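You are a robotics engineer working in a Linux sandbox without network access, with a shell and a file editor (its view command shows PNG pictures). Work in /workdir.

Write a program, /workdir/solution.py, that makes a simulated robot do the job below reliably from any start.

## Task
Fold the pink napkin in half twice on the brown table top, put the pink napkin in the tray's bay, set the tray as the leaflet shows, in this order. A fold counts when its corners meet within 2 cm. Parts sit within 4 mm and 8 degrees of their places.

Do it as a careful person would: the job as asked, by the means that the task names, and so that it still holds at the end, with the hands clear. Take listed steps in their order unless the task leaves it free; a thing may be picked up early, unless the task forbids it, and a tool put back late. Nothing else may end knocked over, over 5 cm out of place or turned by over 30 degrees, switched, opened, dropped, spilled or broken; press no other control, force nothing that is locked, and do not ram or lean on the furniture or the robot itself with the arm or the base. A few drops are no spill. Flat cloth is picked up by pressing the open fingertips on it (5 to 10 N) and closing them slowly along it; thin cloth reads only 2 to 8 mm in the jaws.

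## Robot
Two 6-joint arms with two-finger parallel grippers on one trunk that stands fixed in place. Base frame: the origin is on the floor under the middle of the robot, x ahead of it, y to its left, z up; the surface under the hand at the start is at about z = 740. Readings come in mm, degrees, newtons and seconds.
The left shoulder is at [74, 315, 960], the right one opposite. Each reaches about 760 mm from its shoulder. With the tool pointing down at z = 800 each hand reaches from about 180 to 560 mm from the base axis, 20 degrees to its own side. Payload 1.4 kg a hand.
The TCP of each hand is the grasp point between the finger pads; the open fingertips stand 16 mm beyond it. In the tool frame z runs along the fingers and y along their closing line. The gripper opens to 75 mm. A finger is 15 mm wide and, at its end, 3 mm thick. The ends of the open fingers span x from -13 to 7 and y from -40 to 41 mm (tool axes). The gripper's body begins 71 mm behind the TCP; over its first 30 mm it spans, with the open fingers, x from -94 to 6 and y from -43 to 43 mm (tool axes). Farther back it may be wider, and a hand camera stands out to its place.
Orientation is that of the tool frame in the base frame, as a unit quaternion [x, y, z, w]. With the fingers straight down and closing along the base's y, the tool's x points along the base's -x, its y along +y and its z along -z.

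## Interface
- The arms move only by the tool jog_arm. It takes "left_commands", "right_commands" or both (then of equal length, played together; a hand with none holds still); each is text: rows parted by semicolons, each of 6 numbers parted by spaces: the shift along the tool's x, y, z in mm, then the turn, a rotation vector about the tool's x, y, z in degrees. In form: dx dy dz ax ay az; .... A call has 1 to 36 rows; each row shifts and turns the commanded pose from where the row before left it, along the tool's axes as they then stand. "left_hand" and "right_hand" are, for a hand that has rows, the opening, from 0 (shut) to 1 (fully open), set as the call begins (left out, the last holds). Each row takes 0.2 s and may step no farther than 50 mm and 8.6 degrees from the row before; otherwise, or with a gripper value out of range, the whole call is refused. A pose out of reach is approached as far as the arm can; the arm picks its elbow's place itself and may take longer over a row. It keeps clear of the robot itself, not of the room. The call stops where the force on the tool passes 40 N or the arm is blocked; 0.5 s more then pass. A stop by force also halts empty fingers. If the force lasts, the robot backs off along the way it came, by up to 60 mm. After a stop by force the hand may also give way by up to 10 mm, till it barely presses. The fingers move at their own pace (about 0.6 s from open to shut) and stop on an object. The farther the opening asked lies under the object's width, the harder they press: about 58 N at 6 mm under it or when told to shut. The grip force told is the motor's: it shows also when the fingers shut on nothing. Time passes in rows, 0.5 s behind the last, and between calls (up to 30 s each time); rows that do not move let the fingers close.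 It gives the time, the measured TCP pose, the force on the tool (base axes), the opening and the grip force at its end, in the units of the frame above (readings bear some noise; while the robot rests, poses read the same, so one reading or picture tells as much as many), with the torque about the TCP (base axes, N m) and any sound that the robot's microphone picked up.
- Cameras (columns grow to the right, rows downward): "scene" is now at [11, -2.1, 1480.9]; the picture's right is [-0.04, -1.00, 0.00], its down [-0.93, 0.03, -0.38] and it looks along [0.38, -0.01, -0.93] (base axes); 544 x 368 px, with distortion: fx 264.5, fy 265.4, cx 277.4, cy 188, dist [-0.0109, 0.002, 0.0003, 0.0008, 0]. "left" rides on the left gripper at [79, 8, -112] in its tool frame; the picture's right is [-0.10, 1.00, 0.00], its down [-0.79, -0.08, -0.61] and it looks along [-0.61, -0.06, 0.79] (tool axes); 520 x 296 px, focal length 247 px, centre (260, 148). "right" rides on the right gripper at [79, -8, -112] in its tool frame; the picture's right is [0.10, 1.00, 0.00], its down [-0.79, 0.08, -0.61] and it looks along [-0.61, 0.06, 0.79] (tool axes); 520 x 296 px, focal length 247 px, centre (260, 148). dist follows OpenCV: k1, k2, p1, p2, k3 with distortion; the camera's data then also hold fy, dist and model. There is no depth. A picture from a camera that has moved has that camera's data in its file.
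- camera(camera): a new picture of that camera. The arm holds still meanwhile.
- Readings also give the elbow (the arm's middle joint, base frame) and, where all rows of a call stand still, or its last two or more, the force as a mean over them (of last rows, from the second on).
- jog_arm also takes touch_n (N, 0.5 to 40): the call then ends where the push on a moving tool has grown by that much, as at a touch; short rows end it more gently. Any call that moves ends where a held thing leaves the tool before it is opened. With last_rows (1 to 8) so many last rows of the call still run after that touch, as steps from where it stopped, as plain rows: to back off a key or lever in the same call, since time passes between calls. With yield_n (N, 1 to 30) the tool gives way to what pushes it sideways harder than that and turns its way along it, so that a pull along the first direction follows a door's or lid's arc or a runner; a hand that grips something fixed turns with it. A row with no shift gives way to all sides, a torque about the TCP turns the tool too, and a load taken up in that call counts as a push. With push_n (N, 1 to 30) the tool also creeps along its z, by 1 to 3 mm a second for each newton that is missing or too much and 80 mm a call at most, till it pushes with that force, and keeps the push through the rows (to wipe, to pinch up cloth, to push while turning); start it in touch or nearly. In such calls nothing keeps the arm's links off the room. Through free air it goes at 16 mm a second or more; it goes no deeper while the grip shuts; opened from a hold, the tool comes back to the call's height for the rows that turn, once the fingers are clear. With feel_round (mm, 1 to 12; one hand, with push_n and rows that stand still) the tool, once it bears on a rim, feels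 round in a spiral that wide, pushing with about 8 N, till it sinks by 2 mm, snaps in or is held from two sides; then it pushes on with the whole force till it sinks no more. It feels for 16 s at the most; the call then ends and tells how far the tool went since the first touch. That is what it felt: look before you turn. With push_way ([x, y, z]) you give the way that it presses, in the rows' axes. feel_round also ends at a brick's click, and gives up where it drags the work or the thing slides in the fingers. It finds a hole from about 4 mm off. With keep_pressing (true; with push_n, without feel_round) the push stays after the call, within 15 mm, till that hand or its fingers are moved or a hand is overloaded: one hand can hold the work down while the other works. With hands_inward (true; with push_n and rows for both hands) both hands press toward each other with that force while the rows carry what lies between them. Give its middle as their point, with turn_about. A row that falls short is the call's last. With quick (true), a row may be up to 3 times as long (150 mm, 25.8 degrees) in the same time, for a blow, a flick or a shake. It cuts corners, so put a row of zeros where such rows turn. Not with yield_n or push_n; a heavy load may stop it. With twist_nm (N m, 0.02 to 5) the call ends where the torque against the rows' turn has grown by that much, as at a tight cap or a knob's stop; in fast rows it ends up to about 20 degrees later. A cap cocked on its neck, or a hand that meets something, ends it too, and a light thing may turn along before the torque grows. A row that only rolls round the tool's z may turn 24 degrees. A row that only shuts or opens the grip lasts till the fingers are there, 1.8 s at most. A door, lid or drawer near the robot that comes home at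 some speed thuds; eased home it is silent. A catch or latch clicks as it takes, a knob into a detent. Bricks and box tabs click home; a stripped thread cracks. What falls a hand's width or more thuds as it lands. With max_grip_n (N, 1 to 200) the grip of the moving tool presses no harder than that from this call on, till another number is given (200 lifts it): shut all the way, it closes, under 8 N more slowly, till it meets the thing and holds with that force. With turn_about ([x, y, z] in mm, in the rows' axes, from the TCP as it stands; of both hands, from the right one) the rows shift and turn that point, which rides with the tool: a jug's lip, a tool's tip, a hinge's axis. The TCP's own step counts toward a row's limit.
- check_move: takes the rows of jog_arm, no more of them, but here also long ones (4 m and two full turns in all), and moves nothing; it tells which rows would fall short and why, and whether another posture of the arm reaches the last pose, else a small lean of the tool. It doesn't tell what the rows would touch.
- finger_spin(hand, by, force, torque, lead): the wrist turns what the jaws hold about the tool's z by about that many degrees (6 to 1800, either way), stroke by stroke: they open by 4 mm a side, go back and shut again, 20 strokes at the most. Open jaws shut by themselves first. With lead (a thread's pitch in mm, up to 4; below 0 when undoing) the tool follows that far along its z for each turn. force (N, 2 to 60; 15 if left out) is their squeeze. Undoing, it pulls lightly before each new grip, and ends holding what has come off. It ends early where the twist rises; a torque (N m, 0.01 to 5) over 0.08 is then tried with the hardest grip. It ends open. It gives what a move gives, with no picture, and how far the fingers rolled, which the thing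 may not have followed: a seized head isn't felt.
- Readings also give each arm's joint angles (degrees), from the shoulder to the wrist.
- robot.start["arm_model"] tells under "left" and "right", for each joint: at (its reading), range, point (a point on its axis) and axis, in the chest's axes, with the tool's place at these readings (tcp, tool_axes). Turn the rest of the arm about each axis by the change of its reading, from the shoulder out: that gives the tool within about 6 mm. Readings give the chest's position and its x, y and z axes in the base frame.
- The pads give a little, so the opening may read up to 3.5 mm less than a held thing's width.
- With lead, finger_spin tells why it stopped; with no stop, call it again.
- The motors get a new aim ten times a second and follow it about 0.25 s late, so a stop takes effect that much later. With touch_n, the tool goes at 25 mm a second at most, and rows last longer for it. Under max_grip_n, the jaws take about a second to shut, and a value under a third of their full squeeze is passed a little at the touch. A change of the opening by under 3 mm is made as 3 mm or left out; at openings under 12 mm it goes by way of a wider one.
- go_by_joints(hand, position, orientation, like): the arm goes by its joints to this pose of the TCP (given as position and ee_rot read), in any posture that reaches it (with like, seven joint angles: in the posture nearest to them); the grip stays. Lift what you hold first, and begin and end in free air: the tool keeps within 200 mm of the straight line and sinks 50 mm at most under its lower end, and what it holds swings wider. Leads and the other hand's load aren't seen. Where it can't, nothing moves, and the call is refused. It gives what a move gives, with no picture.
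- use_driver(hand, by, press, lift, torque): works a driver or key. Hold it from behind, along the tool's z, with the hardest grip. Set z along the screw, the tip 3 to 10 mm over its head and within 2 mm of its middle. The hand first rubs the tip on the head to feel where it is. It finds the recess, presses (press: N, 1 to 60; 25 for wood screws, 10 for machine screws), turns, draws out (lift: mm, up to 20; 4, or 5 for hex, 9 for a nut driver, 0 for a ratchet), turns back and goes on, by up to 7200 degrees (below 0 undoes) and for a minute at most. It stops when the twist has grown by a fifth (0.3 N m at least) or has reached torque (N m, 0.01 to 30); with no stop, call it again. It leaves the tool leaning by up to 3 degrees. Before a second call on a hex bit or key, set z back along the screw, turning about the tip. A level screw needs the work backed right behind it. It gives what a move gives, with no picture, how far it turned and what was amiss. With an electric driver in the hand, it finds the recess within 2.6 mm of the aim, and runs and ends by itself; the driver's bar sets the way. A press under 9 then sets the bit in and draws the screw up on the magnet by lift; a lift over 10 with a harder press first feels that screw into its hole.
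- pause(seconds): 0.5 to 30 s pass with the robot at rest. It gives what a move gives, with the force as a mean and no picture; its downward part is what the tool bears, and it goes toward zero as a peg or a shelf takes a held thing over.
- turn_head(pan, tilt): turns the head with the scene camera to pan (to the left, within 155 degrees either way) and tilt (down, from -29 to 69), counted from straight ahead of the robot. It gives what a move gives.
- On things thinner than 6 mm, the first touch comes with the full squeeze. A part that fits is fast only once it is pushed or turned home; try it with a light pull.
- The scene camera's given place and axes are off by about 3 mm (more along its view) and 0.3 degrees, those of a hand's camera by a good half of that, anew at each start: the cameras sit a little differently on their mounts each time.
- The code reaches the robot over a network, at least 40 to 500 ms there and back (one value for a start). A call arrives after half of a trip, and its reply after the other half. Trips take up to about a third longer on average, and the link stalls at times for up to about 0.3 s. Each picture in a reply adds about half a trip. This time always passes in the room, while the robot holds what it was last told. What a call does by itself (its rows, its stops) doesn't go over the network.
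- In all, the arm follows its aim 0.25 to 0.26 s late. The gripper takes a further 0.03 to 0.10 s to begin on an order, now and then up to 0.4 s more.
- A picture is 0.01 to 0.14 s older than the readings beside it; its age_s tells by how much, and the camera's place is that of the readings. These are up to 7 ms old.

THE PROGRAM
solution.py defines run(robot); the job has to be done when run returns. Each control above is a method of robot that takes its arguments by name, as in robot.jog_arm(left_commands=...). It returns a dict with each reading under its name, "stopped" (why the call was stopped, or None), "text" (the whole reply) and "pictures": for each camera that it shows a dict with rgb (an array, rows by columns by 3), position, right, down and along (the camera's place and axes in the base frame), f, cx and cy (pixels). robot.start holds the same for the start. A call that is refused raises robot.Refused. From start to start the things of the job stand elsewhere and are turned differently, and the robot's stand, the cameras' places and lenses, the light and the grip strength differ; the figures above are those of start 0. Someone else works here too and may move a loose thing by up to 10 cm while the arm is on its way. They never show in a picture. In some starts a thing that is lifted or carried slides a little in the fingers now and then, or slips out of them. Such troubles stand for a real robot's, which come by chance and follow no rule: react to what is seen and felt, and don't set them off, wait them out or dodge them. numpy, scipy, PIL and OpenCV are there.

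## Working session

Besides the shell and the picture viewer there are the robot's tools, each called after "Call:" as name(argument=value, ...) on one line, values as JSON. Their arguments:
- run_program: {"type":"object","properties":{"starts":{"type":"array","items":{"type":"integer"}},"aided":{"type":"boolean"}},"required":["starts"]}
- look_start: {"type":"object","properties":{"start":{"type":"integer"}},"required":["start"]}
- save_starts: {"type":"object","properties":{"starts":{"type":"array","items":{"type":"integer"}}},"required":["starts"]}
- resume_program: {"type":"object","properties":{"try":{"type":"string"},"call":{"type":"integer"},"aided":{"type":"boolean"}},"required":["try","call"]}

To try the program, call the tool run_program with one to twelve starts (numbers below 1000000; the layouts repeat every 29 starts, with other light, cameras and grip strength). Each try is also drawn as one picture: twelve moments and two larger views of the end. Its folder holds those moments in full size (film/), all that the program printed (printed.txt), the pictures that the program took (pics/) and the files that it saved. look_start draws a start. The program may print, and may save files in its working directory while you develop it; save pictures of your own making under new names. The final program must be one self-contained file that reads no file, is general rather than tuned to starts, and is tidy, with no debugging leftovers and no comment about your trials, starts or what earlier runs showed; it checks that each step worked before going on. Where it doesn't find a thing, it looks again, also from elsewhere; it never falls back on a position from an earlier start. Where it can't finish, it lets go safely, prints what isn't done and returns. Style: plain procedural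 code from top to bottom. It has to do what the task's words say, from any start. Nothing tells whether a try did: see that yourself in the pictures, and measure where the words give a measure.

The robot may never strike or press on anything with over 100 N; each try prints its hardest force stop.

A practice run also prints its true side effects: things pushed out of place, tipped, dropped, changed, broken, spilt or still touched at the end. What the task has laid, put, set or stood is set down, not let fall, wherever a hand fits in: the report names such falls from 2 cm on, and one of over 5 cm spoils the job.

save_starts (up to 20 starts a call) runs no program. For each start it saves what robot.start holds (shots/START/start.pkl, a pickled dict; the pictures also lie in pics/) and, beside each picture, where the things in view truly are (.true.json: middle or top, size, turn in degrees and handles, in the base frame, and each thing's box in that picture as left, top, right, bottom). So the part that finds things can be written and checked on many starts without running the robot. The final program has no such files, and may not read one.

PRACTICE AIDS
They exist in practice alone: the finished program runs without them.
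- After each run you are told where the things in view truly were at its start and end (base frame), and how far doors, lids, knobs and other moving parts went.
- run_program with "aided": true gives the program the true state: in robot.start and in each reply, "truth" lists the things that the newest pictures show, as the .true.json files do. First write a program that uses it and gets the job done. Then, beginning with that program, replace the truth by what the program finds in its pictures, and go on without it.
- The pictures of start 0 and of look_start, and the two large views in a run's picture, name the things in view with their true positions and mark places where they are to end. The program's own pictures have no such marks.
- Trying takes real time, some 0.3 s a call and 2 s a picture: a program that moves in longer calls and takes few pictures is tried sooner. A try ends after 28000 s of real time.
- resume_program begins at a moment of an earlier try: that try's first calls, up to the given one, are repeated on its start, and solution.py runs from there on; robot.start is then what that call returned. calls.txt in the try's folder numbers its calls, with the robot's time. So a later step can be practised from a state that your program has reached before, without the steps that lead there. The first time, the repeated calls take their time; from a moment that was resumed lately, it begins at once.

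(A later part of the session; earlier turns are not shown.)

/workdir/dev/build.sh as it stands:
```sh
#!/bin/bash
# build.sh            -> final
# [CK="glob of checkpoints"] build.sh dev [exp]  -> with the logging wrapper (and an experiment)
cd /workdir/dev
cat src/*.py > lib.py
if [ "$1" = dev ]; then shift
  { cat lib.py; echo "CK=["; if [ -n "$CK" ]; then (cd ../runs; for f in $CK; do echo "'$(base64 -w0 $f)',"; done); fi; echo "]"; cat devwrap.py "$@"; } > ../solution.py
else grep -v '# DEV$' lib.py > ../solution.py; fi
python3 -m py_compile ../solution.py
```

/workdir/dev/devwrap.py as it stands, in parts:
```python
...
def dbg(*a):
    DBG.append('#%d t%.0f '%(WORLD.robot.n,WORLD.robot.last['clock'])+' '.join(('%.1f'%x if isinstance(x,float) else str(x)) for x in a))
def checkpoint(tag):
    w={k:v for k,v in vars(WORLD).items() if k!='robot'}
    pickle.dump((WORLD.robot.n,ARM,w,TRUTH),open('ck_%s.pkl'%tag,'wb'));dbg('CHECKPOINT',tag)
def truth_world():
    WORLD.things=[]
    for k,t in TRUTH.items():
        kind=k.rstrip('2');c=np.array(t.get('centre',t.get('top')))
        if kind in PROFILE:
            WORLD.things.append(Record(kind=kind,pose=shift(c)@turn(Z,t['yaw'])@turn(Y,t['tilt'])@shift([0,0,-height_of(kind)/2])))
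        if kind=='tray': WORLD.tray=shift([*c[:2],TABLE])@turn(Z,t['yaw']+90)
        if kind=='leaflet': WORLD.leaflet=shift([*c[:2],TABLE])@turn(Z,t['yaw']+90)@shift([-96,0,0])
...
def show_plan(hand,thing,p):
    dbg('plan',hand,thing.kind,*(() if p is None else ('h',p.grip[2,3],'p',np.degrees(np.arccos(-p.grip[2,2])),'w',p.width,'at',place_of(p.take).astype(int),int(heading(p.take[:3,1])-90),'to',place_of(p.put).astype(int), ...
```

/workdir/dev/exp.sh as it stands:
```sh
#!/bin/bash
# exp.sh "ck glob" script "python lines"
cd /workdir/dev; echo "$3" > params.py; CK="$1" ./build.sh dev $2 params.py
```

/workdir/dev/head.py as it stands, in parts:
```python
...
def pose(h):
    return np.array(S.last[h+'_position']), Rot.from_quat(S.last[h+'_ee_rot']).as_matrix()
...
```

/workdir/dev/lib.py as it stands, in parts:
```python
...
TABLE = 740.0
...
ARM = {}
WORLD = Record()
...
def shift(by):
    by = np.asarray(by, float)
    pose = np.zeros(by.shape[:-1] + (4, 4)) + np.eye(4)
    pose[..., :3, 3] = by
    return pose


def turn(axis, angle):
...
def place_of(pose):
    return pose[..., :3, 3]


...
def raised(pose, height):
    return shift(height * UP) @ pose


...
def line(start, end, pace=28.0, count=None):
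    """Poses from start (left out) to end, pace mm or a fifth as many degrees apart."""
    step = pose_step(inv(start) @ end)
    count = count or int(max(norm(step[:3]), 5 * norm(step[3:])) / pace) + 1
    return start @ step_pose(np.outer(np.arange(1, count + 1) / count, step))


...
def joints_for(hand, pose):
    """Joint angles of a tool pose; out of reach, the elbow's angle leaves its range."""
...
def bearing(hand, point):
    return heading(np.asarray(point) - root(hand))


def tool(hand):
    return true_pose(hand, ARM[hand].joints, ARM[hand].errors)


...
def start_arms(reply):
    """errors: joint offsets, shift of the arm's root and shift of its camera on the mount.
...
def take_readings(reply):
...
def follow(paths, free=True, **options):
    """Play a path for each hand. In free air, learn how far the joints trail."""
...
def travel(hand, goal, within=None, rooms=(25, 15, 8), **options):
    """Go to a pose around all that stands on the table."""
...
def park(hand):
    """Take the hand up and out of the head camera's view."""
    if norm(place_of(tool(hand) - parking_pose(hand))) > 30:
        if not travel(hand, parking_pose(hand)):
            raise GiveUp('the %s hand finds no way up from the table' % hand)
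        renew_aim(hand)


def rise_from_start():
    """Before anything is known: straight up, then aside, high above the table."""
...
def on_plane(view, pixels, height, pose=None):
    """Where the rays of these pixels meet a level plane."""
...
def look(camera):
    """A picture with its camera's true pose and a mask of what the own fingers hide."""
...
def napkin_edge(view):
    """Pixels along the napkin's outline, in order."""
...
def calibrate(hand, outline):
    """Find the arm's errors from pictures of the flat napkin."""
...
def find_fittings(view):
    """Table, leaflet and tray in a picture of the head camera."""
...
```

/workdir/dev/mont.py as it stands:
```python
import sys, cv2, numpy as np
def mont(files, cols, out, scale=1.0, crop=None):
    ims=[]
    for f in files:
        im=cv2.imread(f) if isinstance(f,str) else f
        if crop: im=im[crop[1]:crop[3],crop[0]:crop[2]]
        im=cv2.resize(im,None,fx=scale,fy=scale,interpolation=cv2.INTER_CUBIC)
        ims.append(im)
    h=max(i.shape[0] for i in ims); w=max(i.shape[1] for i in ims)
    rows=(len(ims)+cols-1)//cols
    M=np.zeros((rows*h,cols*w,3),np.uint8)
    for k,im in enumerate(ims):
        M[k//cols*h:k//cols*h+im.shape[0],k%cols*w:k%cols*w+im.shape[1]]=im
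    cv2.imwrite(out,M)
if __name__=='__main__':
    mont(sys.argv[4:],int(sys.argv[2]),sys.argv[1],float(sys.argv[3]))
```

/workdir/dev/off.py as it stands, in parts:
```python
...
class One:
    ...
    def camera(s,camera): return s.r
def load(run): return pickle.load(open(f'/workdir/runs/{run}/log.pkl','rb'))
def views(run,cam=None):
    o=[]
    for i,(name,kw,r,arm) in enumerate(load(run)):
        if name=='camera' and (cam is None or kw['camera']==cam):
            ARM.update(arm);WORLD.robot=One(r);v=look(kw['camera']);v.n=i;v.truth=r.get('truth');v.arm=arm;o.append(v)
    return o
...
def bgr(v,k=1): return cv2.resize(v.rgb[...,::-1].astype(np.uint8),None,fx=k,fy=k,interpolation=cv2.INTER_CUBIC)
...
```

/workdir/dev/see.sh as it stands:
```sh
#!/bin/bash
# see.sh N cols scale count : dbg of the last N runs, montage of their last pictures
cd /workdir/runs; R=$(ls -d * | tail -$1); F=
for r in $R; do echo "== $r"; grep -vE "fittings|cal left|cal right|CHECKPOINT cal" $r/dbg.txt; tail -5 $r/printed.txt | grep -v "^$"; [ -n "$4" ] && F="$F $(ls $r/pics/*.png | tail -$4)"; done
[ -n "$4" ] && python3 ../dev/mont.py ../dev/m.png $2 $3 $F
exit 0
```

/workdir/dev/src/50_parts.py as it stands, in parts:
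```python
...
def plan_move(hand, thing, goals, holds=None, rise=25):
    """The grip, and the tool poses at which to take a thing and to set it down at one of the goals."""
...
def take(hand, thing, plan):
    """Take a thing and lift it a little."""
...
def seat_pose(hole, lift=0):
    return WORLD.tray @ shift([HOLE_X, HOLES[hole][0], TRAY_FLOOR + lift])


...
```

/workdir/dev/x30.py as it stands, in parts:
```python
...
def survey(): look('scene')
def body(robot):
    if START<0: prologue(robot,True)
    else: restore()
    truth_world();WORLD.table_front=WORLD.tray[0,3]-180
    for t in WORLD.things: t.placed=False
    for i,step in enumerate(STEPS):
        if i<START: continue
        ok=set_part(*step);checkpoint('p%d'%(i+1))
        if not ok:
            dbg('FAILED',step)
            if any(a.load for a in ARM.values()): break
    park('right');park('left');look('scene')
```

Call:
run_program(starts=[20,2], aided=true)

```text
start 20: the program ran to its end; ended at 632 s after 396 calls; force stops 0; side effects: toast flute is still touched; picture: runs/061_start20/film.png
truly, at the start (base frame, mm): pink napkin middle [507.0, 47.0, 740.0], its own corners [[335.0, 209.0, 741.0], [347.0, -114.0, 741.0], [669.0, -108.0, 742.0], [659.0, 214.0, 741.0]], 100% lying open; brown table top top [640.0, 50.0, 740.0], turned -90.0 degrees; tray's bay top [415.0, -275.0, 748.0], turned -90.0 degrees; toasting flute middle [548.0, 333.0, 799.0], turned 32.0 degrees; copper bottle sleeve middle [320.0, 359.0, 762.0], turned 152.0 degrees; slim vase middle [305.0, 267.0, 782.0], turned 170.0 degrees; toasting flute middle [582.0, 415.0, 799.0], turned -24.0 degrees; small sparkling wine bottle middle [657.0, 259.0, 832.0], turned 19.0 degrees; silk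 rose middle [396.0, 414.0, 749.0], turned 11.0 degrees; rose block middle [460.0, 435.0, 761.0], turned -90.0 degrees; oak toast tray middle [450.0, -275.0, 754.0], turned -90.0 degrees
truly, at the end (base frame, mm): pink napkin middle [498.0, 46.0, 740.0], its own corners [[330.0, 212.0, 741.0], [333.0, -110.0, 741.0], [655.0, -113.0, 743.0], [653.0, 209.0, 741.0]], 100% lying open; brown table top top [640.0, 50.0, 740.0], turned -90.0 degrees; tray's bay top [415.0, -275.0, 748.0], turned -90.0 degrees; toasting flute middle [399.0, -1.0, 800.0], turned -49.0 degrees; copper bottle sleeve middle [551.0, -243.0, 770.0], turned 27.0 degrees; toasting flute middle [582.0, 415.0, 799.0], turned -24.0 degrees; small sparkling wine bottle middle [665.0, -125.0, 766.0], turned 141.0 degrees; silk rose middle [418.0, 421.0, 749.0], turned -138.0 degrees; oak toast tray middle [450.0, -275.0, 754.0], turned -90.0 degrees; rose block middle [460.0, 435.0, 761.0], turned -90.0 degrees; leaflet middle [840.0, -47.0, 873.0], turned -81.0 degrees

start 2: the program ran to its end; ended at 471 s after 341 calls; force stops 1, the hardest at 40 N; side effects: none; picture: runs/061_start2/film.png
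truly, at the start (base frame, mm): pink napkin middle [458.0, -47.0, 740.0], its own corners [[290.0, 119.0, 741.0], [295.0, -205.0, 741.0], [618.0, -205.0, 742.0], [613.0, 117.0, 741.0]], 100% lying open; brown table top top [640.0, -50.0, 740.0], turned -90.0 degrees; tray's bay top [415.0, -375.0, 748.0], turned -90.0 degrees; toasting flute middle [422.0, 195.0, 799.0], turned 22.0 degrees; copper bottle sleeve middle [312.0, 185.0, 762.0], turned -170.0 degrees; slim vase middle [331.0, 293.0, 782.0], turned 145.0 degrees; toasting flute middle [482.0, 460.0, 799.0], turned -135.0 degrees; small sparkling wine bottle middle [583.0, 229.0, 832.0], turned 134.0 degrees; silk rose middle [473.0, 407.0, 749.0], turned -99.0 degrees; rose block middle [460.0, 335.0, 761.0], turned -90.0 degrees; oak toast tray middle [450.0, -375.0, 754.0], turned -90.0 degrees
truly, at the end (base frame, mm): pink napkin middle [458.0, -47.0, 740.0], its own corners [[290.0, 118.0, 741.0], [295.0, -205.0, 741.0], [617.0, -205.0, 742.0], [612.0, 117.0, 741.0]], 100% lying open; brown table top top [640.0, -50.0, 740.0], turned -90.0 degrees; tray's bay top [415.0, -375.0, 748.0], turned -90.0 degrees; toasting flute middle [422.0, 195.0, 799.0], turned 22.0 degrees; copper bottle sleeve middle [552.0, -342.0, 770.0], turned 179.0 degrees; slim vase middle [552.0, -414.0, 790.0], turned -178.0 degrees; toasting flute middle [482.0, 460.0, 799.0], turned -135.0 degrees; small sparkling wine bottle middle [552.0, -342.0, 844.0], turned 59.0 degrees; silk rose middle [472.0, 406.0, 749.0], turned -101.0 degrees; rose block middle [460.0, 335.0, 761.0], turned -90.0 degrees; oak toast tray middle [450.0, -375.0, 754.0], turned -90.0 degrees
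```

```bash
cd /workdir/dev; ./see.sh 2 | cut -c1-330
```

```text
== 061_start2
#42 t75 plan right sleeve h 42.0 p 30.0 w 75.0 at [312 185 782] 80 to [ 551 -343  790] 0 [25.2 15.1]
#42 t75 plan left sleeve h 42.0 p 30.0 w 75.0 at [312 185 782] -70 to [ 400 -105  782] -50 [25.2 38.1]
#47 t85 confirm [0. 0. 0.]
#51 t92 gripped 59.3 of 60.6 N 34.8
#54 t95 lifted sleeve true-est [2 2 0] tilt 0 yaw -170.0 w 59.3
#58 t101 over spot sleeve true-est [-1  2 -4] tilt 1 yaw -150.0 w 59.3
#63 t109 confirm [ 2. -3.  1.]
#64 t109 plan right sleeve h 42.0 p 30.0 w 75.0 at [ 402 -108  783] 29 to [ 551 -343  790] 0 [39.1 15.1]
#70 t121 confirm [0. 0. 0.]
#75 t130 gripped 60.2 of 60.6 N 34.8
#78 t133 lifted sleeve true-est [ 1 -2 -1] tilt 0 yaw -151.0 w 60.2
#112 t169 hover sleeve true-est [ 0 -1  1] tilt 1 yaw 179.0 c-ref [ 1 -1  7] w 60.2
#114 t171 down -0.0 sleeve true-est [ 0 -1  1] tilt 1 yaw 179.0 c-ref [-1 -1 -6] w 60.2
#116 t173 home sleeve true-est [ 0 -1  1] tilt 1 yaw 179.0 c-ref [-1 -1  1] w 60.2
#121 t178 free sleeve true-est [0 0 0] tilt 0 yaw 179.0 c-ref [0 0 0] w 70.2
#121 t178 CHECKPOINT p1
#122 t178 plan right bottle h 156.0 p 70.0 w 50.0 at [583 229 896] 44 to [ 551 -343  907] 0 [35. 95.]
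#122 t178 plan left bottle h 156.0 p 20.0 w 50.0 at [583 229 896] -6 to [ 375 -105  896] -50 [104.1 113.1]
#133 t195 confirm [0. 0. 0.]
#144 t210 gripped 25.4 of 26.0 N 35.5
#151 t216 lifted bottle true-est [-1 -3 -1] tilt 1 yaw 134.0 w 25.4
#159 t228 over spot bottle true-est [ 0  2 -4] tilt 2 yaw 90.0 w 25.4
#164 t235 confirm [3. 2. 0.]
#165 t235 plan right bottle h 156.0 p 20.0 w 50.0 at [ 378 -103  896] 30 to [ 551 -343  907] 0 [98.  97.9]
#173 t250 confirm [0. 0. 0.]
#177 t258 gripped 25.2 of 26.0 N 34.0
#181 t261 lifted bottle true-est [-1 -1 -1] tilt 0 yaw 89.0 w 25.2
#217 t301 hover bottle true-est [0 1 0] tilt 1 yaw 59.0 c-ref [0 0 3] w 25.2
#219 t303 down 3.8 bottle true-est [0 1 0] tilt 1 yaw 59.0 c-ref [ 0  0 -3] w 25.2
#221 t306 home bottle true-est [2 1 2] tilt 1 yaw 59.0 c-ref [1 0 3] w 25.2
#226 t312 free bottle true-est [0 1 1] tilt 0 yaw 59.0 c-ref [0 1 1] w 35.2
#226 t312 CHECKPOINT p2
#227 t312 plan right vase h 45.0 p 45.0 w 56.0 at [331 293 785] 65 to [ 551 -414  793] 59 [42.4 15.3]
#227 t312 plan left vase h 45.0 p 35.0 w 56.0 at [331 293 785] -54 to [ 400 -105  785] -50 [40.1 41.5]
#233 t325 confirm [0. 0. 0.]
#242 t338 gripped 29.0 of 32.0 N 35.9
#244 t340 lifted vase true-est [1 2 0] tilt 0 yaw 147.0 w 29.0
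#251 t351 over spot vase true-est [-4  3 -4] tilt 1 yaw 152.0 w 29.0
#256 t358 confirm [ 0. -2.  0.]
#257 t358 plan right vase h 45.0 p 35.0 w 56.0 at [ 400 -107  785] 29 to [ 551 -414  793] 70 [41.5 12.2]
#264 t372 confirm [0. 0. 0.]
#268 t380 gripped 29.6 of 32.0 N 34.5
#271 t383 lifted vase true-est [ 0 -5  0] tilt 0 yaw 146.0 w 29.2
#305 t423 hover vase true-est [0 0 0] tilt 1 yaw -174.0 c-ref [1 0 7] w 29.2
#307 t426 down 1.2 vase true-est [1 1 1] tilt 1 yaw -174.0 c-ref [ 0  1 -5] w 29.2
#309 t427 home vase true-est [0 1 1] tilt 1 yaw -174.0 c-ref [0 1 4] w 29.2
#314 t433 free vase true-est [0 0 0] tilt 0 yaw -178.0 c-ref [0 0 0] w 39.2
#314 t433 CHECKPOINT p3
#315 t433 plan right rose
#315 t433 plan left rose h 49.1 p 83.0 w 18.4 at [474 416 756] -99 to [337 -93 757] -31 [ 4.7 12.7]
#326 t455 confirm [0. 0. 0.]
#338 t469 STOPPED stopped in row 1 (left hand): the force on the tool passed its limit at 40 N (the readings are from after the stop); the commanded pose is now the measured one {'left_hand': 0.0, 'max_grip_n': 35}
#338 t469 gripped 12.4 of 5.4 N 0.0
#341 t471 lifted rose true-est [ -2  -1 -21] tilt 83 yaw -101.0 w 12.4
#341 t471 CHECKPOINT p4
#341 t471 FAILED ('rose', 'vase', 4, 84)
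#341 t471 EXC File "solution.py", line 448, in park raise GiveUp('the %s hand finds no way up from the table' % hand) <run_path>.GiveUp: the left hand finds no way up from the table
== 061_start20
#42 t83 plan right sleeve
#42 t83 plan left sleeve h 42.0 p 30.0 w 75.0 at [320 359 782] 52 to [400  -5 782] -40 [34.3 38.1]
#46 t90 confirm [0. 0. 0.]
#52 t101 gripped 59.4 of 60.6 N 31.4
#55 t104 lifted sleeve true-est [-1  0  0] tilt 0 yaw 152.0 w 59.4
#58 t112 over spot sleeve true-est [-6  5 -2] tilt 2 yaw 60.0 w 59.4
#63 t121 confirm [-1.  2.  1.]
#64 t121 plan right sleeve h 42.0 p 30.0 w 75.0 at [399  -2 783] 39 to [ 551 -243  790] 10 [39.1 15.1]
#70 t134 confirm [0. 0. 0.]
#73 t141 gripped 60.0 of 60.6 N 31.5
#76 t144 lifted sleeve true-est [-3  4 -1] tilt 0 yaw 59.0 w 60.0
#106 t179 hover sleeve true-est [ 0 -1 -1] tilt 1 yaw 29.0 c-ref [ 0 -1  5] w 60.0
#108 t182 down 1.8 sleeve true-est [1 0 1] tilt 1 yaw 29.0 c-ref [-1 -1 -4] w 60.0
#110 t184 home sleeve true-est [0 0 1] tilt 4 yaw 28.0 c-ref [ 1 -1  2] w 59.9
#115 t190 free sleeve true-est [ 0 -1  0] tilt 0 yaw 28.0 c-ref [ 0 -1  0] w 70.0
#115 t190 CHECKPOINT p1
#116 t190 plan right bottle
#116 t190 plan left bottle h 156.0 p 40.0 w 50.0 at [657 259 896] 0 to [400  -5 896] -40 [66.5 92. ]
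#125 t206 confirm [0. 0. 0.]
#135 t221 gripped 25.7 of 26.0 N 33.5
#137 t225 STOPPED stopped in row 2 (left hand): the held thing left the tool; the commanded pose is now the measured one {}
#138 t225 lifted bottle true-est [-32   0 -39] tilt 0 yaw 20.0 w 0.0
#142 t232 over spot bottle true-est [237 264 -18] tilt 0 yaw 20.0 w 0.0
#147 t240 confirm [237. 265.   0.]
#148 t240 plan right bottle
#148 t240 plan left bottle h 156.0 p 40.0 w 50.0 at [637 260 896] 0 to [400  -5 896] -40 [75.3 92. ]
#151 t246 confirm [0. 0. 0.]
#158 t258 gripped 25.7 of 26.0 N 32.5
#164 t264 lifted bottle true-est [ 1  0 -2] tilt 1 yaw 20.0 w 25.6
#167 t270 over spot bottle true-est [ 0  1 -3] tilt 2 yaw -19.0 w 25.6
#172 t279 confirm [ 6. -4.  0.]
#173 t279 plan right bottle h 156.0 p 20.0 w 50.0 at [406  -9 896] 39 to [ 551 -243  907] 10 [122.4  97.9]
#179 t293 confirm [0. 0. 0.]
#191 t310 gripped 25.3 of 26.0 N 30.7
#196 t315 lifted bottle true-est [-3  4 -1] tilt 1 yaw -21.0 w 25.3
#228 t352 hover bottle true-est [-1  0  0] tilt 0 yaw -51.0 c-ref [-2 -1  7] w 25.4
#230 t355 down 7.7 bottle true-est [ 0  0 -1] tilt 1 yaw -51.0 c-ref [4 0 0] w 25.4
#231 t373 clock: 373.4
left_position: [441.8, -117.0, 901.3]
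left_ee_rot: [0.425, 0.871, -0.089, 0.231]
left_ft_force: [-0.9, 0.9, -0.5]
left_mean force: [-0.77, 0.94, -0.07]
left_ft_torque: [-0.02, -0.03, -0.01]
left_gripper_width: 35.6
left_grasp_force: 0.0
left_joint angles: [48.0, 55.5, 0.0, 42.9, 53.0, 9
#232 t373 felt bottle true-est [-6 -4  3] tilt 2 yaw -52.0 c-ref [5 3 0] w 25.4
#234 t377 home bottle true-est [-31  -8   4] tilt 11 yaw -53.0 c-ref [36 10 41] w 25.4
#239 t383 free bottle true-est [113 118 -77] tilt 90 yaw 141.0 c-ref [113 118 -77] w 35.4
#239 t383 CHECKPOINT p2
#240 t383 plan right vase h 45.0 p 35.0 w 56.0 at [305 267 785] 70 to [ 551 -314  793] 80 [41.5 15.9]
#240 t383 plan left vase h 45.0 p 35.0 w 56.0 at [305 267 785] -59 to [400  -5 785] -40 [27.7 41.5]
#248 t399 confirm [0. 0. 0.]
#253 t409 gripped 31.2 of 32.0 N 30.8
#255 t410 lifted vase true-est [2 2 0] tilt 0 yaw 171.0 w 31.2
#258 t416 over spot vase true-est [ 0  1 -2] tilt 0 yaw -169.0 w 31.2
#263 t424 confirm [ 3. -1.  1.]
#264 t424 plan right vase h 45.0 p 35.0 w 56.0 at [403  -5 786] 39 to [ 551 -314  793] 80 [42.5 15.9]
#273 t441 confirm [0. 0. 0.]
#281 t454 gripped 29.2 of 32.0 N 31.3
#284 t457 lifted vase true-est [-3  2  0] tilt 1 yaw -165.0 w 29.2
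#314 t497 hover vase true-est [ 0 -1  0] tilt 1 yaw -125.0 c-ref [ 0 -1  6] w 29.2
#316 t500 down 2.7 vase true-est [ 0 -1  1] tilt 1 yaw -125.0 c-ref [-1 -1 -3] w 29.2
#318 t502 home vase true-est [ 0 -1  2] tilt 0 yaw -125.0 c-ref [-1 -1  5] w 29.2
#323 t508 free vase true-est [-1  0  0] tilt 0 yaw -125.0 c-ref [-1  0  0] w 39.2
#323 t508 CHECKPOINT p3
#324 t508 plan right rose
#324 t508 plan left rose h 56.8 p 125.0 w 29.4 at [393 413 756] 11 to [393   1 756] -59 [12.9 13.8]
#330 t524 confirm [0. 0. 0.]
#338 t536 gripped 0.0 of 5.4 N 0.4
#341 t539 lifted rose true-est [ 22   7 -22] tilt 83 yaw -138.0 w 0.0
#344 t547 over spot rose true-est [ 23 420 -18] tilt 83 yaw -138.0 w 0.0
#349 t555 confirm [ 94.6 409.7  -0.5]
#350 t555 plan right rose
#350 t555 plan left rose
#350 t555 CHECKPOINT p4
#350 t555 FAILED ('rose', 'vase', 4, 84)
#351 t555 plan right flute
#351 t555 plan left flute h 62.0 p 30.0 w 69.0 at [548 333 802] 42 to [400  -5 802] -40 [26.1 58.1]
#355 t567 confirm [0. 0. 0.]
#366 t583 gripped 45.0 of 45.0 N 30.8
#372 t589 lifted flute true-est [0 0 0] tilt 0 yaw 33.0 w 44.9
#375 t596 over spot flute true-est [-2  4 -2] tilt 1 yaw -49.0 w 44.9
#380 t604 confirm [1. 1. 1.]
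#381 t604 plan right flute h 62.0 p 40.0 w 69.0 at [401  -3 803] 39 to [ 551 -173  810] -59 [59.9 16.9]
#388 t619 confirm [0. 0. 0.]
#396 t632 gripped 45.4 of 45.0 N 30.8
#396 t632 EXC File "solution.py", line 1187, in take WORLD.things.remove(thing) ValueError: The truth value of an array with more than one element is ambiguous. Use a.any() or a.all()
```

```bash
cd /workdir/dev; cat > pick.py <<'E'
from off import *
# pick.py cols scale run:n,n,n ...
ims=[]
for a in sys.argv[3:]:
    r,ns=a.split(':');V={v.n:v for v in views(r)}
    for n in ns.split(','):
        n=int(n);k=min((k for k in V if k>=n));im=bgr(V[k]);cv2.putText(im,str(k),(3,14),0,.5,(0,255,255),1);ims.append(im[:296,:520])
mont(ims,int(sys.argv[1]),'m.png',float(sys.argv[2]))
E
python3 -c "
from off import *
print([(v.camera[0],v.n) for v in views('061_start2')][17:])"; python3 pick.py 3 1.1 061_start2:70,111,112,173,216,217,264,304,305,326,341,314
```

```text
[('s', 42), ('l', 47), ('l', 54), ('l', 58), ('l', 63), ('s', 64), ('r', 70), ('r', 78), ('l', 84), ('r', 85), ('l', 86), ('r', 94), ('l', 95), ('r', 102), ('l', 103), ('r', 111), ('l', 112), ('r', 114), ('r', 116), ('r', 120), ('l', 121), ('s', 122), ('l', 133), ('l', 151), ('l', 159), ('l', 164), ('s', 165), ('r', 173), ('r', 181), ('l', 188), ('r', 189), ('l', 190), ('r', 198), ('l', 199), ('r', 207), ('l', 208), ('r', 216), ('l', 217), ('r', 219), ('r', 221), ('r', 225), ('l', 226), ('s', 227), ('l', 233), ('l', 244), ('l', 251), ('l', 256), ('s', 257), ('r', 264), ('r', 271), ('l', 278), ('r', 279), ('l', 280), ('r', 288), ('l', 289), ('r', 295), ('l', 296), ('r', 304), ('l', 305), ('r', 307), ('r', 309), ('r', 313), ('l', 314), ('s', 315), ('l', 326), ('l', 341)]
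```

View /workdir/dev/m.png

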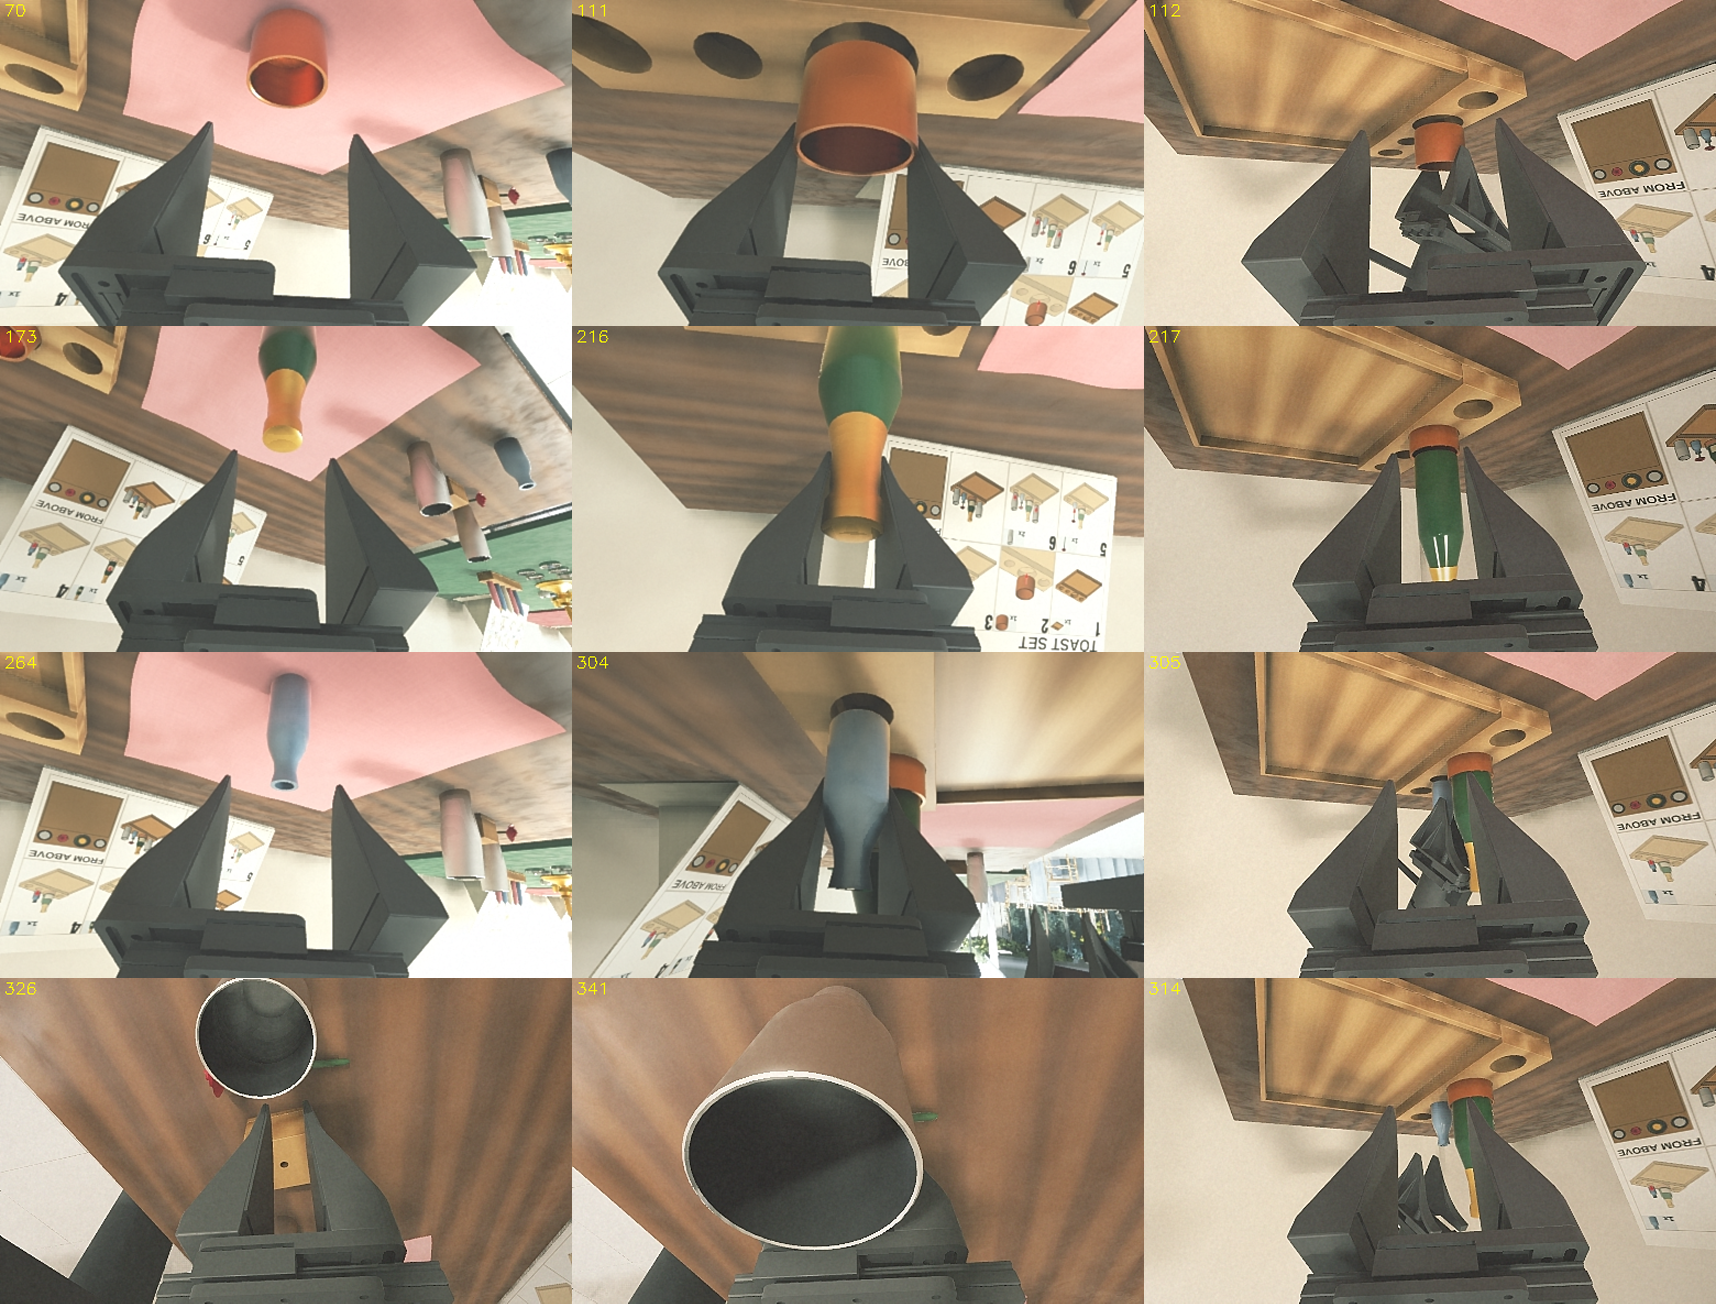

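```bash
cd /workdir/dev; cat > t5.py <<'E'
from off import *
Lg=load(sys.argv[1]);a,b=int(sys.argv[2]),int(sys.argv[3]);prev=None
np.set_printoptions(precision=2)
for i in range(a,b):
    name,kw,r,arm=Lg[i]
    if name!='jog_arm' or 'right_commands' not in kw: continue
    A=arm['right'];pose=shift(r['right_position']);pose[:3,:3]=Rotation.from_quat(r['right_ee_rot']).as_matrix()
    q=joints_for('right',pose);qa=joints_for('right',A.aim)
    foot=place_of(pose@A.load.pose)
    if prev is not None: print(i,len(kw['right_commands'].split(';')),'daim',qa-prev[1],'dq',q-prev[0],'lag',qa-q,'foot',foot.round(1))
    prev=q,qa
E
python3 t5.py 061_start20 205 231
```

```text
206 2 daim [-0.01 -2.32 -0.14 -0.5  -0.55  0.01] dq [ 0.06 -0.27 -1.08  0.05 -0.17 -0.04] lag [-0.12 -2.49 -0.61 -1.22 -0.46  0.11] foot [ 557.5 -233.5  810.6]
207 2 daim [-0.35 -0.08  1.21 -0.17  0.48  0.04] dq [-0.27  0.02  0.79 -0.1   0.03 -0.03] lag [-0.2  -2.59 -0.19 -1.29 -0.01  0.19] foot [ 553.8 -236.5  806.4]
208 2 daim [ 0.4  -0.1   0.15 -0.07  0.03  0.08] dq [ 0.17 -0.02  0.06 -0.04  0.04  0.05] lag [ 0.03 -2.67 -0.1  -1.32 -0.02  0.22] foot [ 553.6 -235.1  806.3]
211 2 daim [-0.   -0.31  1.27 -0.98 -0.02  0.  ] dq [-0.   -0.17  1.22 -0.71 -0.02 -0.  ] lag [ 0.03 -2.8  -0.04 -1.59 -0.03  0.22] foot [ 551.6 -235.1  801.5]
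212 2 daim [ 0.   -0.14  0.06 -0.27 -0.    0.  ] dq [ 0.02 -0.5   1.17 -1.12  0.03  0.02] lag [ 0.01 -2.44 -1.15 -0.75 -0.06  0.21] foot [ 553.6 -234.8  800.6]
213 2 daim [-0.02  2.34 -1.26  1.17 -0.44 -0.01] dq [ 0.01  0.02 -0.52  0.47 -0.13 -0.09] lag [-0.02 -0.12 -1.89 -0.05 -0.38  0.28] foot [ 553.4 -234.1  802.7]
214 2 daim [-0.23  0.34 -0.57  0.37  0.47  0.07] dq [-0.2   0.51 -0.4   0.36 -0.05  0.04] lag [-0.04 -0.28 -2.07 -0.04  0.14  0.31] foot [ 552.1 -235.7  800.2]
215 2 daim [ 0.34 -2.22 -0.19  0.01  0.15  0.03] dq [ 0.29 -0.09 -0.2   0.29  0.2   0.14] lag [-0.   -2.41 -2.06 -0.32  0.09  0.19] foot [ 551.3 -234.1  801.7]
216 2 daim [-0.3  -0.08  0.01 -0.71 -0.46 -0.71] dq [-0.14 -0.29  0.2  -0.61 -0.13 -0.12] lag [-0.16 -2.21 -2.25 -0.42 -0.23 -0.4 ] foot [ 555.2 -234.3  803.6]
217 2 daim [ 0.02  2.2  -0.19  0.63  0.46  0.01] dq [-0.01  0.31 -0.33  0.62  0.18 -0.16] lag [-0.13 -0.31 -2.1  -0.4   0.05 -0.23] foot [ 552.2 -236.   802.2]
220 2 daim [-0.06 -2.16  1.13 -0.8  -0.46  0.61] dq [-0.09 -0.24  0.48 -0.59 -0.22  0.07] lag [-0.1  -2.24 -1.45 -0.61 -0.19  0.31] foot [ 554.  -234.5  803.3]
221 2 daim [ 0.23  1.98  0.09 -0.01  0.4   0.01] dq [ 0.13  0.05  0.42 -0.36  0.16  0.1 ] lag [-0.01 -0.31 -1.79 -0.27  0.05  0.22] foot [ 553.7 -234.1  801. ]
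222 2 daim [-0.28 -0.02 -0.8   0.48 -0.33 -0.59] dq [-0.2   0.4  -1.06  0.67 -0.07 -0.19] lag [-0.09 -0.73 -1.52 -0.46 -0.21 -0.19] foot [ 554.6 -235.7  802.6]
223 2 daim [ 0.28 -2.19  0.95 -0.46  0.02  0.56] dq [ 0.16 -0.58  1.36 -0.56  0.05  0.15] lag [ 0.04 -2.34 -1.93 -0.36 -0.24  0.22] foot [ 551.7 -234.6  800.9]
224 2 daim [-0.25  1.87 -0.74  0.39 -0.03 -0.49] dq [-0.09 -0.04  0.25 -0.32 -0.03 -0.08] lag [-0.12 -0.43 -2.93  0.35 -0.24 -0.18] foot [ 552.6 -235.3  800.2]
225 2 daim [ 0.23  0.2  -0.81  0.54 -0.    0.46] dq [ 0.12  0.06 -0.99  0.93  0.04  0.11] lag [-0.01 -0.29 -2.74 -0.03 -0.29  0.17] foot [ 551.9 -234.4  804. ]
226 2 daim [-0.27  0.14  0.46 -0.62 -0.05 -0.47] dq [-0.16 -0.04  0.11 -0.07 -0.04 -0.04] lag [-0.12 -0.12 -2.39 -0.58 -0.29 -0.27] foot [ 552.  -235.6  803.8]
229 7 daim [ 0.06 -2.44  4.2  -3.8  -0.01 -0.04] dq [ 0.05 -0.16  1.95 -2.73  0.01 -0.2 ] lag [-0.11 -2.39 -0.14 -1.65 -0.31 -0.11] foot [ 559.4 -234.8  797.3]
```

```bash
cd /workdir/dev; cat > x31.py <<'E'
exec(X30)
def body(robot):
    start_arms(robot.start);rise_from_start();take_readings(robot.turn_head(pan=0,tilt=60))
    v=look('scene');truth_world();find_fittings(v);calibrate('right',on_plane(v,napkin_edge(v),TABLE+1.5));park('right');look('scene');truth_world()
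    b=[t for t in WORLD.things if t.kind=='bottle'][0]
    plan=plan_move('right',b,seat_pose('sleeve')[None],rise=58);show_plan('right',b,plan)
    take('right',b,plan);arm=ARM['right'];checkpoint('held')
    foot=lambda:place_of(tool('right')@arm.load.pose)
    for at in ([470,-250,830],[600,-330,830]):
        G=shift(at)@turn(Z,bearing('right',at))@plan.grip
        travel('right',raised(G,15));follow({'right':[raised(G,15)]});target=place_of(G@arm.load.pose)
        dbg('at',at,'q',arm.joints,'sag',arm.sag,'play',arm.play)
        play=arm.play.copy()
        for name,up,pace,k in (('v14',14,3,1),('v30',30,6,1),('v14noplay',14,3,0),('v30noplay',30,6,0),('integ',0,3,0)):
            arm.play=play*k;off=np.zeros(3);E=[]
            for i in range(6):
                g=shift(off)@G
                follow({'right':np.concatenate([line(tool('right'),raised(g,up),count=3),line(raised(g,up),g,pace)]) if up else [g]},free=False)
                e=foot()-target;off-=e*(0.8 if i else 1);E.append('%.1f,%.1f,%.1f'%tuple(e))
            follow({'right':line(g,raised(g,-8),3)},free=False);e=foot()-target
            dbg(name,' '.join(E),'| on',e)
        arm.play=play
E
python3 - <<'E'
x=open('/workdir/dev/x30.py').read().split('def body')[0]
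s=open('/workdir/dev/x31.py').read().replace('exec(X30)\n',x);open('/workdir/dev/x31.py','w').write(s)
s=open('/workdir/dev/src/50_parts.py').read().replace("WORLD.things.remove(thing)","WORLD.things = [other for other in WORLD.things if other is not thing]");open('/workdir/dev/src/50_parts.py','w').write(s)
E
./exp.sh "" x31.py "START=-1"
```

```text
(no output)
```

Call:
run_program(starts=[17,26], aided=true)

```text
start 17: the program ran to its end; ended at 235 s after 115 calls; force stops 0; side effects: toast bottle is still touched; picture: runs/062_start17/film.png
truly, at the start (base frame, mm): pink napkin middle [425.0, -96.0, 740.0], its own corners [[260.0, 74.0, 741.0], [258.0, -250.0, 741.0], [581.0, -259.0, 742.0], [584.0, 65.0, 741.0]], 100% lying open; brown table top top [590.0, -100.0, 740.0], turned -90.0 degrees; tray's bay top [365.0, -425.0, 748.0], turned -90.0 degrees; toasting flute middle [322.0, 246.0, 799.0], turned 43.0 degrees; copper bottle sleeve middle [349.0, 155.0, 762.0], turned 0.0 degrees; slim vase middle [477.0, 326.0, 782.0], turned 9.0 degrees; toasting flute middle [240.0, 151.0, 799.0], turned -22.0 degrees; small sparkling wine bottle middle [437.0, 183.0, 832.0], turned -160.0 degrees; silk rose middle [272.0, 55.0, 749.0], turned 150.0 degrees; rose block middle [410.0, 285.0, 761.0], turned -90.0 degrees; oak toast tray middle [400.0, -425.0, 754.0], turned -90.0 degrees
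truly, at the end (base frame, mm): pink napkin middle [425.0, -96.0, 740.0], its own corners [[260.0, 74.0, 741.0], [258.0, -250.0, 741.0], [581.0, -259.0, 742.0], [584.0, 65.0, 741.0]], 100% lying open; brown table top top [590.0, -100.0, 740.0], turned -90.0 degrees; tray's bay top [365.0, -425.0, 748.0], turned -90.0 degrees; toasting flute middle [322.0, 246.0, 799.0], turned 43.0 degrees; copper bottle sleeve middle [349.0, 155.0, 762.0], turned 0.0 degrees; slim vase middle [477.0, 326.0, 782.0], turned 9.0 degrees; toasting flute middle [240.0, 151.0, 799.0], turned -22.0 degrees; small sparkling wine bottle middle [602.0, -330.0, 919.0], turned 148.0 degrees; silk rose middle [272.0, 55.0, 749.0], turned 150.0 degrees; leaflet middle [784.0, -276.0, 873.0], turned -111.0 degrees; oak toast tray middle [400.0, -425.0, 754.0], turned -90.0 degrees; rose block middle [410.0, 285.0, 761.0], turned -90.0 degrees

start 26: the program ran to its end; ended at 258 s after 125 calls; force stops 0; side effects: toast bottle is still touched; picture: runs/062_start26/film.png
truly, at the start (base frame, mm): pink napkin middle [473.0, -55.0, 740.0], its own corners [[309.0, 115.0, 741.0], [306.0, -209.0, 741.0], [628.0, -217.0, 743.0], [632.0, 106.0, 741.0]], 100% lying open; brown table top top [590.0, -50.0, 740.0], turned -90.0 degrees; tray's bay top [365.0, -375.0, 748.0], turned -90.0 degrees; toasting flute middle [490.0, 415.0, 799.0], turned 177.0 degrees; copper bottle sleeve middle [342.0, 199.0, 762.0], turned 178.0 degrees; slim vase middle [276.0, 203.0, 782.0], turned 176.0 degrees; toasting flute middle [659.0, 191.0, 799.0], turned 166.0 degrees; small sparkling wine bottle middle [444.0, 197.0, 832.0], turned 34.0 degrees; silk rose middle [613.0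, 298.0, 749.0], turned 149.0 degrees; rose block middle [410.0, 335.0, 761.0], turned -90.0 degrees; oak toast tray middle [400.0, -375.0, 754.0], turned -90.0 degrees
truly, at the end (base frame, mm): pink napkin middle [473.0, -55.0, 740.0], its own corners [[309.0, 115.0, 741.0], [306.0, -209.0, 741.0], [628.0, -217.0, 743.0], [632.0, 106.0, 741.0]], 100% lying open; brown table top top [590.0, -50.0, 740.0], turned -90.0 degrees; tray's bay top [365.0, -375.0, 748.0], turned -90.0 degrees; toasting flute middle [490.0, 415.0, 799.0], turned 177.0 degrees; copper bottle sleeve middle [342.0, 199.0, 762.0], turned 178.0 degrees; slim vase middle [276.0, 203.0, 782.0], turned 176.0 degrees; toasting flute middle [659.0, 191.0, 799.0], turned 166.0 degrees; small sparkling wine bottle middle [608.0, -330.0, 914.0], turned -25.0 degrees; silk rose middle [613.0, 298.0, 749.0], turned 149.0 degrees; leaflet middle [789.0, -187.0, 873.0], turned -99.0 degrees; oak toast tray middle [400.0, -375.0, 754.0], turned -90.0 degrees; rose block middle [410.0, 335.0, 761.0], turned -90.0 degrees
```

```bash
cd /workdir/dev; ./see.sh 2 | cut -c1-330
```

```text
== 062_start17
#22 t43 plan right bottle h 156.0 p 40.0 w 50.0 at [437 183 896] 50 to [ 501 -393  904] -10 [ 87.1 129.9]
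#27 t53 confirm [0. 0. 0.]
#34 t65 gripped 29.0 of 26.0 N 32.0
#41 t72 lifted bottle true-est [-2  4 -2] tilt 4 yaw -159.0 w 28.7
#41 t72 CHECKPOINT held
#43 t80 at [470, -250, 830] q [  7.1   4.2 100.5  35.5  90.4   1.5] sag [-0.2 -1.1 -1.4 -3.2 -0.4 -0. ] play [0.1 0.9 0.5 0.4 0.3 0.3]
#50 t96 v14 -0.5,0.2,-0.4 0.4,-0.4,-0.5 -2.2,0.5,-1.2 0.4,0.1,1.7 0.6,-0.1,-0.3 -0.2,-0.1,-1.1 | on [ 1.  -0.1 -8.8]
#57 t113 v30 -0.9,0.5,-1.2 -0.5,-0.0,1.2 0.4,-1.3,-1.1 -0.8,1.4,-1.0 1.9,-1.1,2.0 -0.8,2.0,0.5 | on [-0.6  1.2 -8.4]
#64 t130 v14noplay -0.4,0.6,0.5 0.9,0.1,-0.7 -1.3,0.5,-2.4 1.8,0.0,2.4 -1.4,-0.6,-2.6 0.4,0.8,1.4 | on [ 1.   0.3 -5.7]
#71 t147 v30noplay -0.8,1.9,0.8 1.2,-0.2,-0.2 -1.6,-0.7,-3.1 0.9,-0.4,2.2 0.6,-0.2,0.3 -0.3,0.2,-0.9 | on [ 0.5  0.1 -7. ]
#78 t155 integ -1.7,0.7,-6.1 2.9,0.2,3.6 2.8,0.1,3.6 -2.7,0.7,-2.1 -2.8,-0.5,-2.1 -1.5,-0.6,-1.0 | on [ 4.4 -0.1 -0.4]
#80 t159 at [600, -330, 830] q [-3.2 35.4 59.7 46.1 90.1  1.7] sag [-0.2 -1.5 -1.6 -2.8 -0.1 -0. ] play [0.1 0.8 0.5 0.4 0.4 0.3]
#87 t176 v14 -3.1,-1.3,-4.8 3.4,1.5,4.4 -1.9,0.3,-2.4 1.4,-0.8,4.9 -0.7,-0.7,-2.6 0.0,2.4,0.6 | on [ 0.2  0.2 -9.5]
#94 t193 v30 -2.1,1.1,-4.7 -0.6,1.2,0.3 0.3,1.3,0.0 1.8,-0.1,0.9 -0.5,-1.1,0.2 0.1,-1.0,-0.5 | on [-0.6 -1.  -8.1]
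#101 t210 v14noplay -2.2,0.4,-4.1 1.1,0.8,8.1 1.5,-0.6,2.5 -0.6,0.1,-5.7 0.4,-0.2,1.6 -0.5,0.2,-0.7 | on [ -1.2  -0.  -10.2]
#108 t226 v30noplay -1.2,1.2,1.0 0.9,-0.6,-1.5 -1.4,0.4,-4.8 -0.1,0.5,2.9 1.9,-0.4,1.6 -0.8,-0.9,-4.9 | on [ -1.6  -0.4 -14.5]
#115 t235 integ -2.1,0.7,-13.8 5.3,-0.7,11.9 -3.7,0.3,-2.6 -1.3,0.1,0.7 2.6,0.3,5.1 0.9,-0.2,0.4 | on [ -2.1   0.2 -11. ]
== 062_start26
#22 t44 plan right bottle h 156.0 p 40.0 w 50.0 at [444 197 896] 54 to [ 501 -343  904] -10 [110.3 129.9]
#31 t60 confirm [0. 0. 0.]
#43 t79 gripped 27.3 of 26.0 N 30.2
#51 t88 lifted bottle true-est [ 1  1 -2] tilt 5 yaw 33.0 w 27.3
#51 t88 CHECKPOINT held
#53 t96 at [470, -250, 830] q [  6.6   3.3 101.6  32.5  89.2   2.2] sag [-0.  -1.5 -1.3 -3.1  0.   0. ] play [0.1 0.8 0.3 0.1 0.1 0.2]
#60 t113 v14 -1.3,-0.5,3.1 0.2,0.6,0.4 -0.3,-0.2,-0.5 -0.3,0.6,-0.5 -0.2,0.7,1.2 1.6,-1.7,-0.7 | on [ 0.5 -0.6 -9.6]
#67 t131 v30 -2.4,-0.6,2.4 0.8,0.2,0.5 0.4,-0.5,1.3 -0.4,-0.4,-0.6 -0.4,-0.1,-0.6 0.2,-0.5,0.5 | on [-0.2 -0.  -7.5]
#74 t148 v14noplay -2.0,-1.8,0.9 1.5,-0.2,4.3 0.6,0.2,-0.0 -1.6,0.1,-1.7 0.3,0.3,1.1 -0.0,-0.0,0.9 | on [ 0.5  0.1 -6. ]
#81 t166 v30noplay -1.9,-0.9,2.8 1.2,-0.2,1.8 -1.9,-0.3,-1.7 1.2,0.1,2.8 -0.0,0.2,-1.3 -0.4,-0.1,-0.3 | on [-0.5 -0.2 -7.7]
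#88 t175 integ -5.4,-1.8,-5.6 4.4,0.8,8.3 0.8,0.1,2.7 -1.4,0.4,-0.6 -1.5,-0.3,-0.7 1.2,1.2,-0.0 | on [ 2.2  0.6 -4.3]
#90 t179 at [600, -330, 830] q [-3.4 33.1 63.  41.5 89.6  2.3] sag [ 0.  -0.8 -2.  -2.5  0.2  0.4] play [0.1 0.9 0.5 0.3 0.2 0.2]
#97 t196 v14 -3.4,1.1,1.0 -1.5,-0.8,-4.0 0.2,-0.3,-0.7 -0.4,0.6,-1.2 0.5,-0.3,4.4 -0.2,-0.4,-3.4 | on [ -0.3  -0.4 -12. ]
#104 t214 v30 -5.9,0.1,-4.0 0.4,-0.3,-0.8 -0.7,-0.2,0.9 -0.5,-0.2,-1.2 0.8,-0.3,0.1 -1.0,-0.2,-0.2 | on [ 0.5 -0.6 -6.3]
#111 t232 v14noplay -7.0,-0.3,-8.0 2.4,0.0,8.8 -1.1,0.2,-2.8 -0.6,-0.2,0.8 1.0,-0.5,0.4 -1.6,0.1,-3.0 | on [ -1.   -0.2 -10.8]
#118 t249 v30noplay -7.9,-0.4,-8.8 1.0,-0.7,9.7 -0.3,0.4,-1.8 2.2,0.3,-2.1 -2.5,-0.6,-3.3 0.6,-0.2,1.0 | on [ 2.8 -0.1 -6. ]
#125 t258 integ -6.8,-0.6,-11.3 5.9,-0.4,16.0 -3.0,1.0,-6.3 -2.3,-0.8,-4.3 4.1,-0.7,8.3 -0.3,-0.0,1.5 | on [ -2.5  -0.4 -11.4]
```

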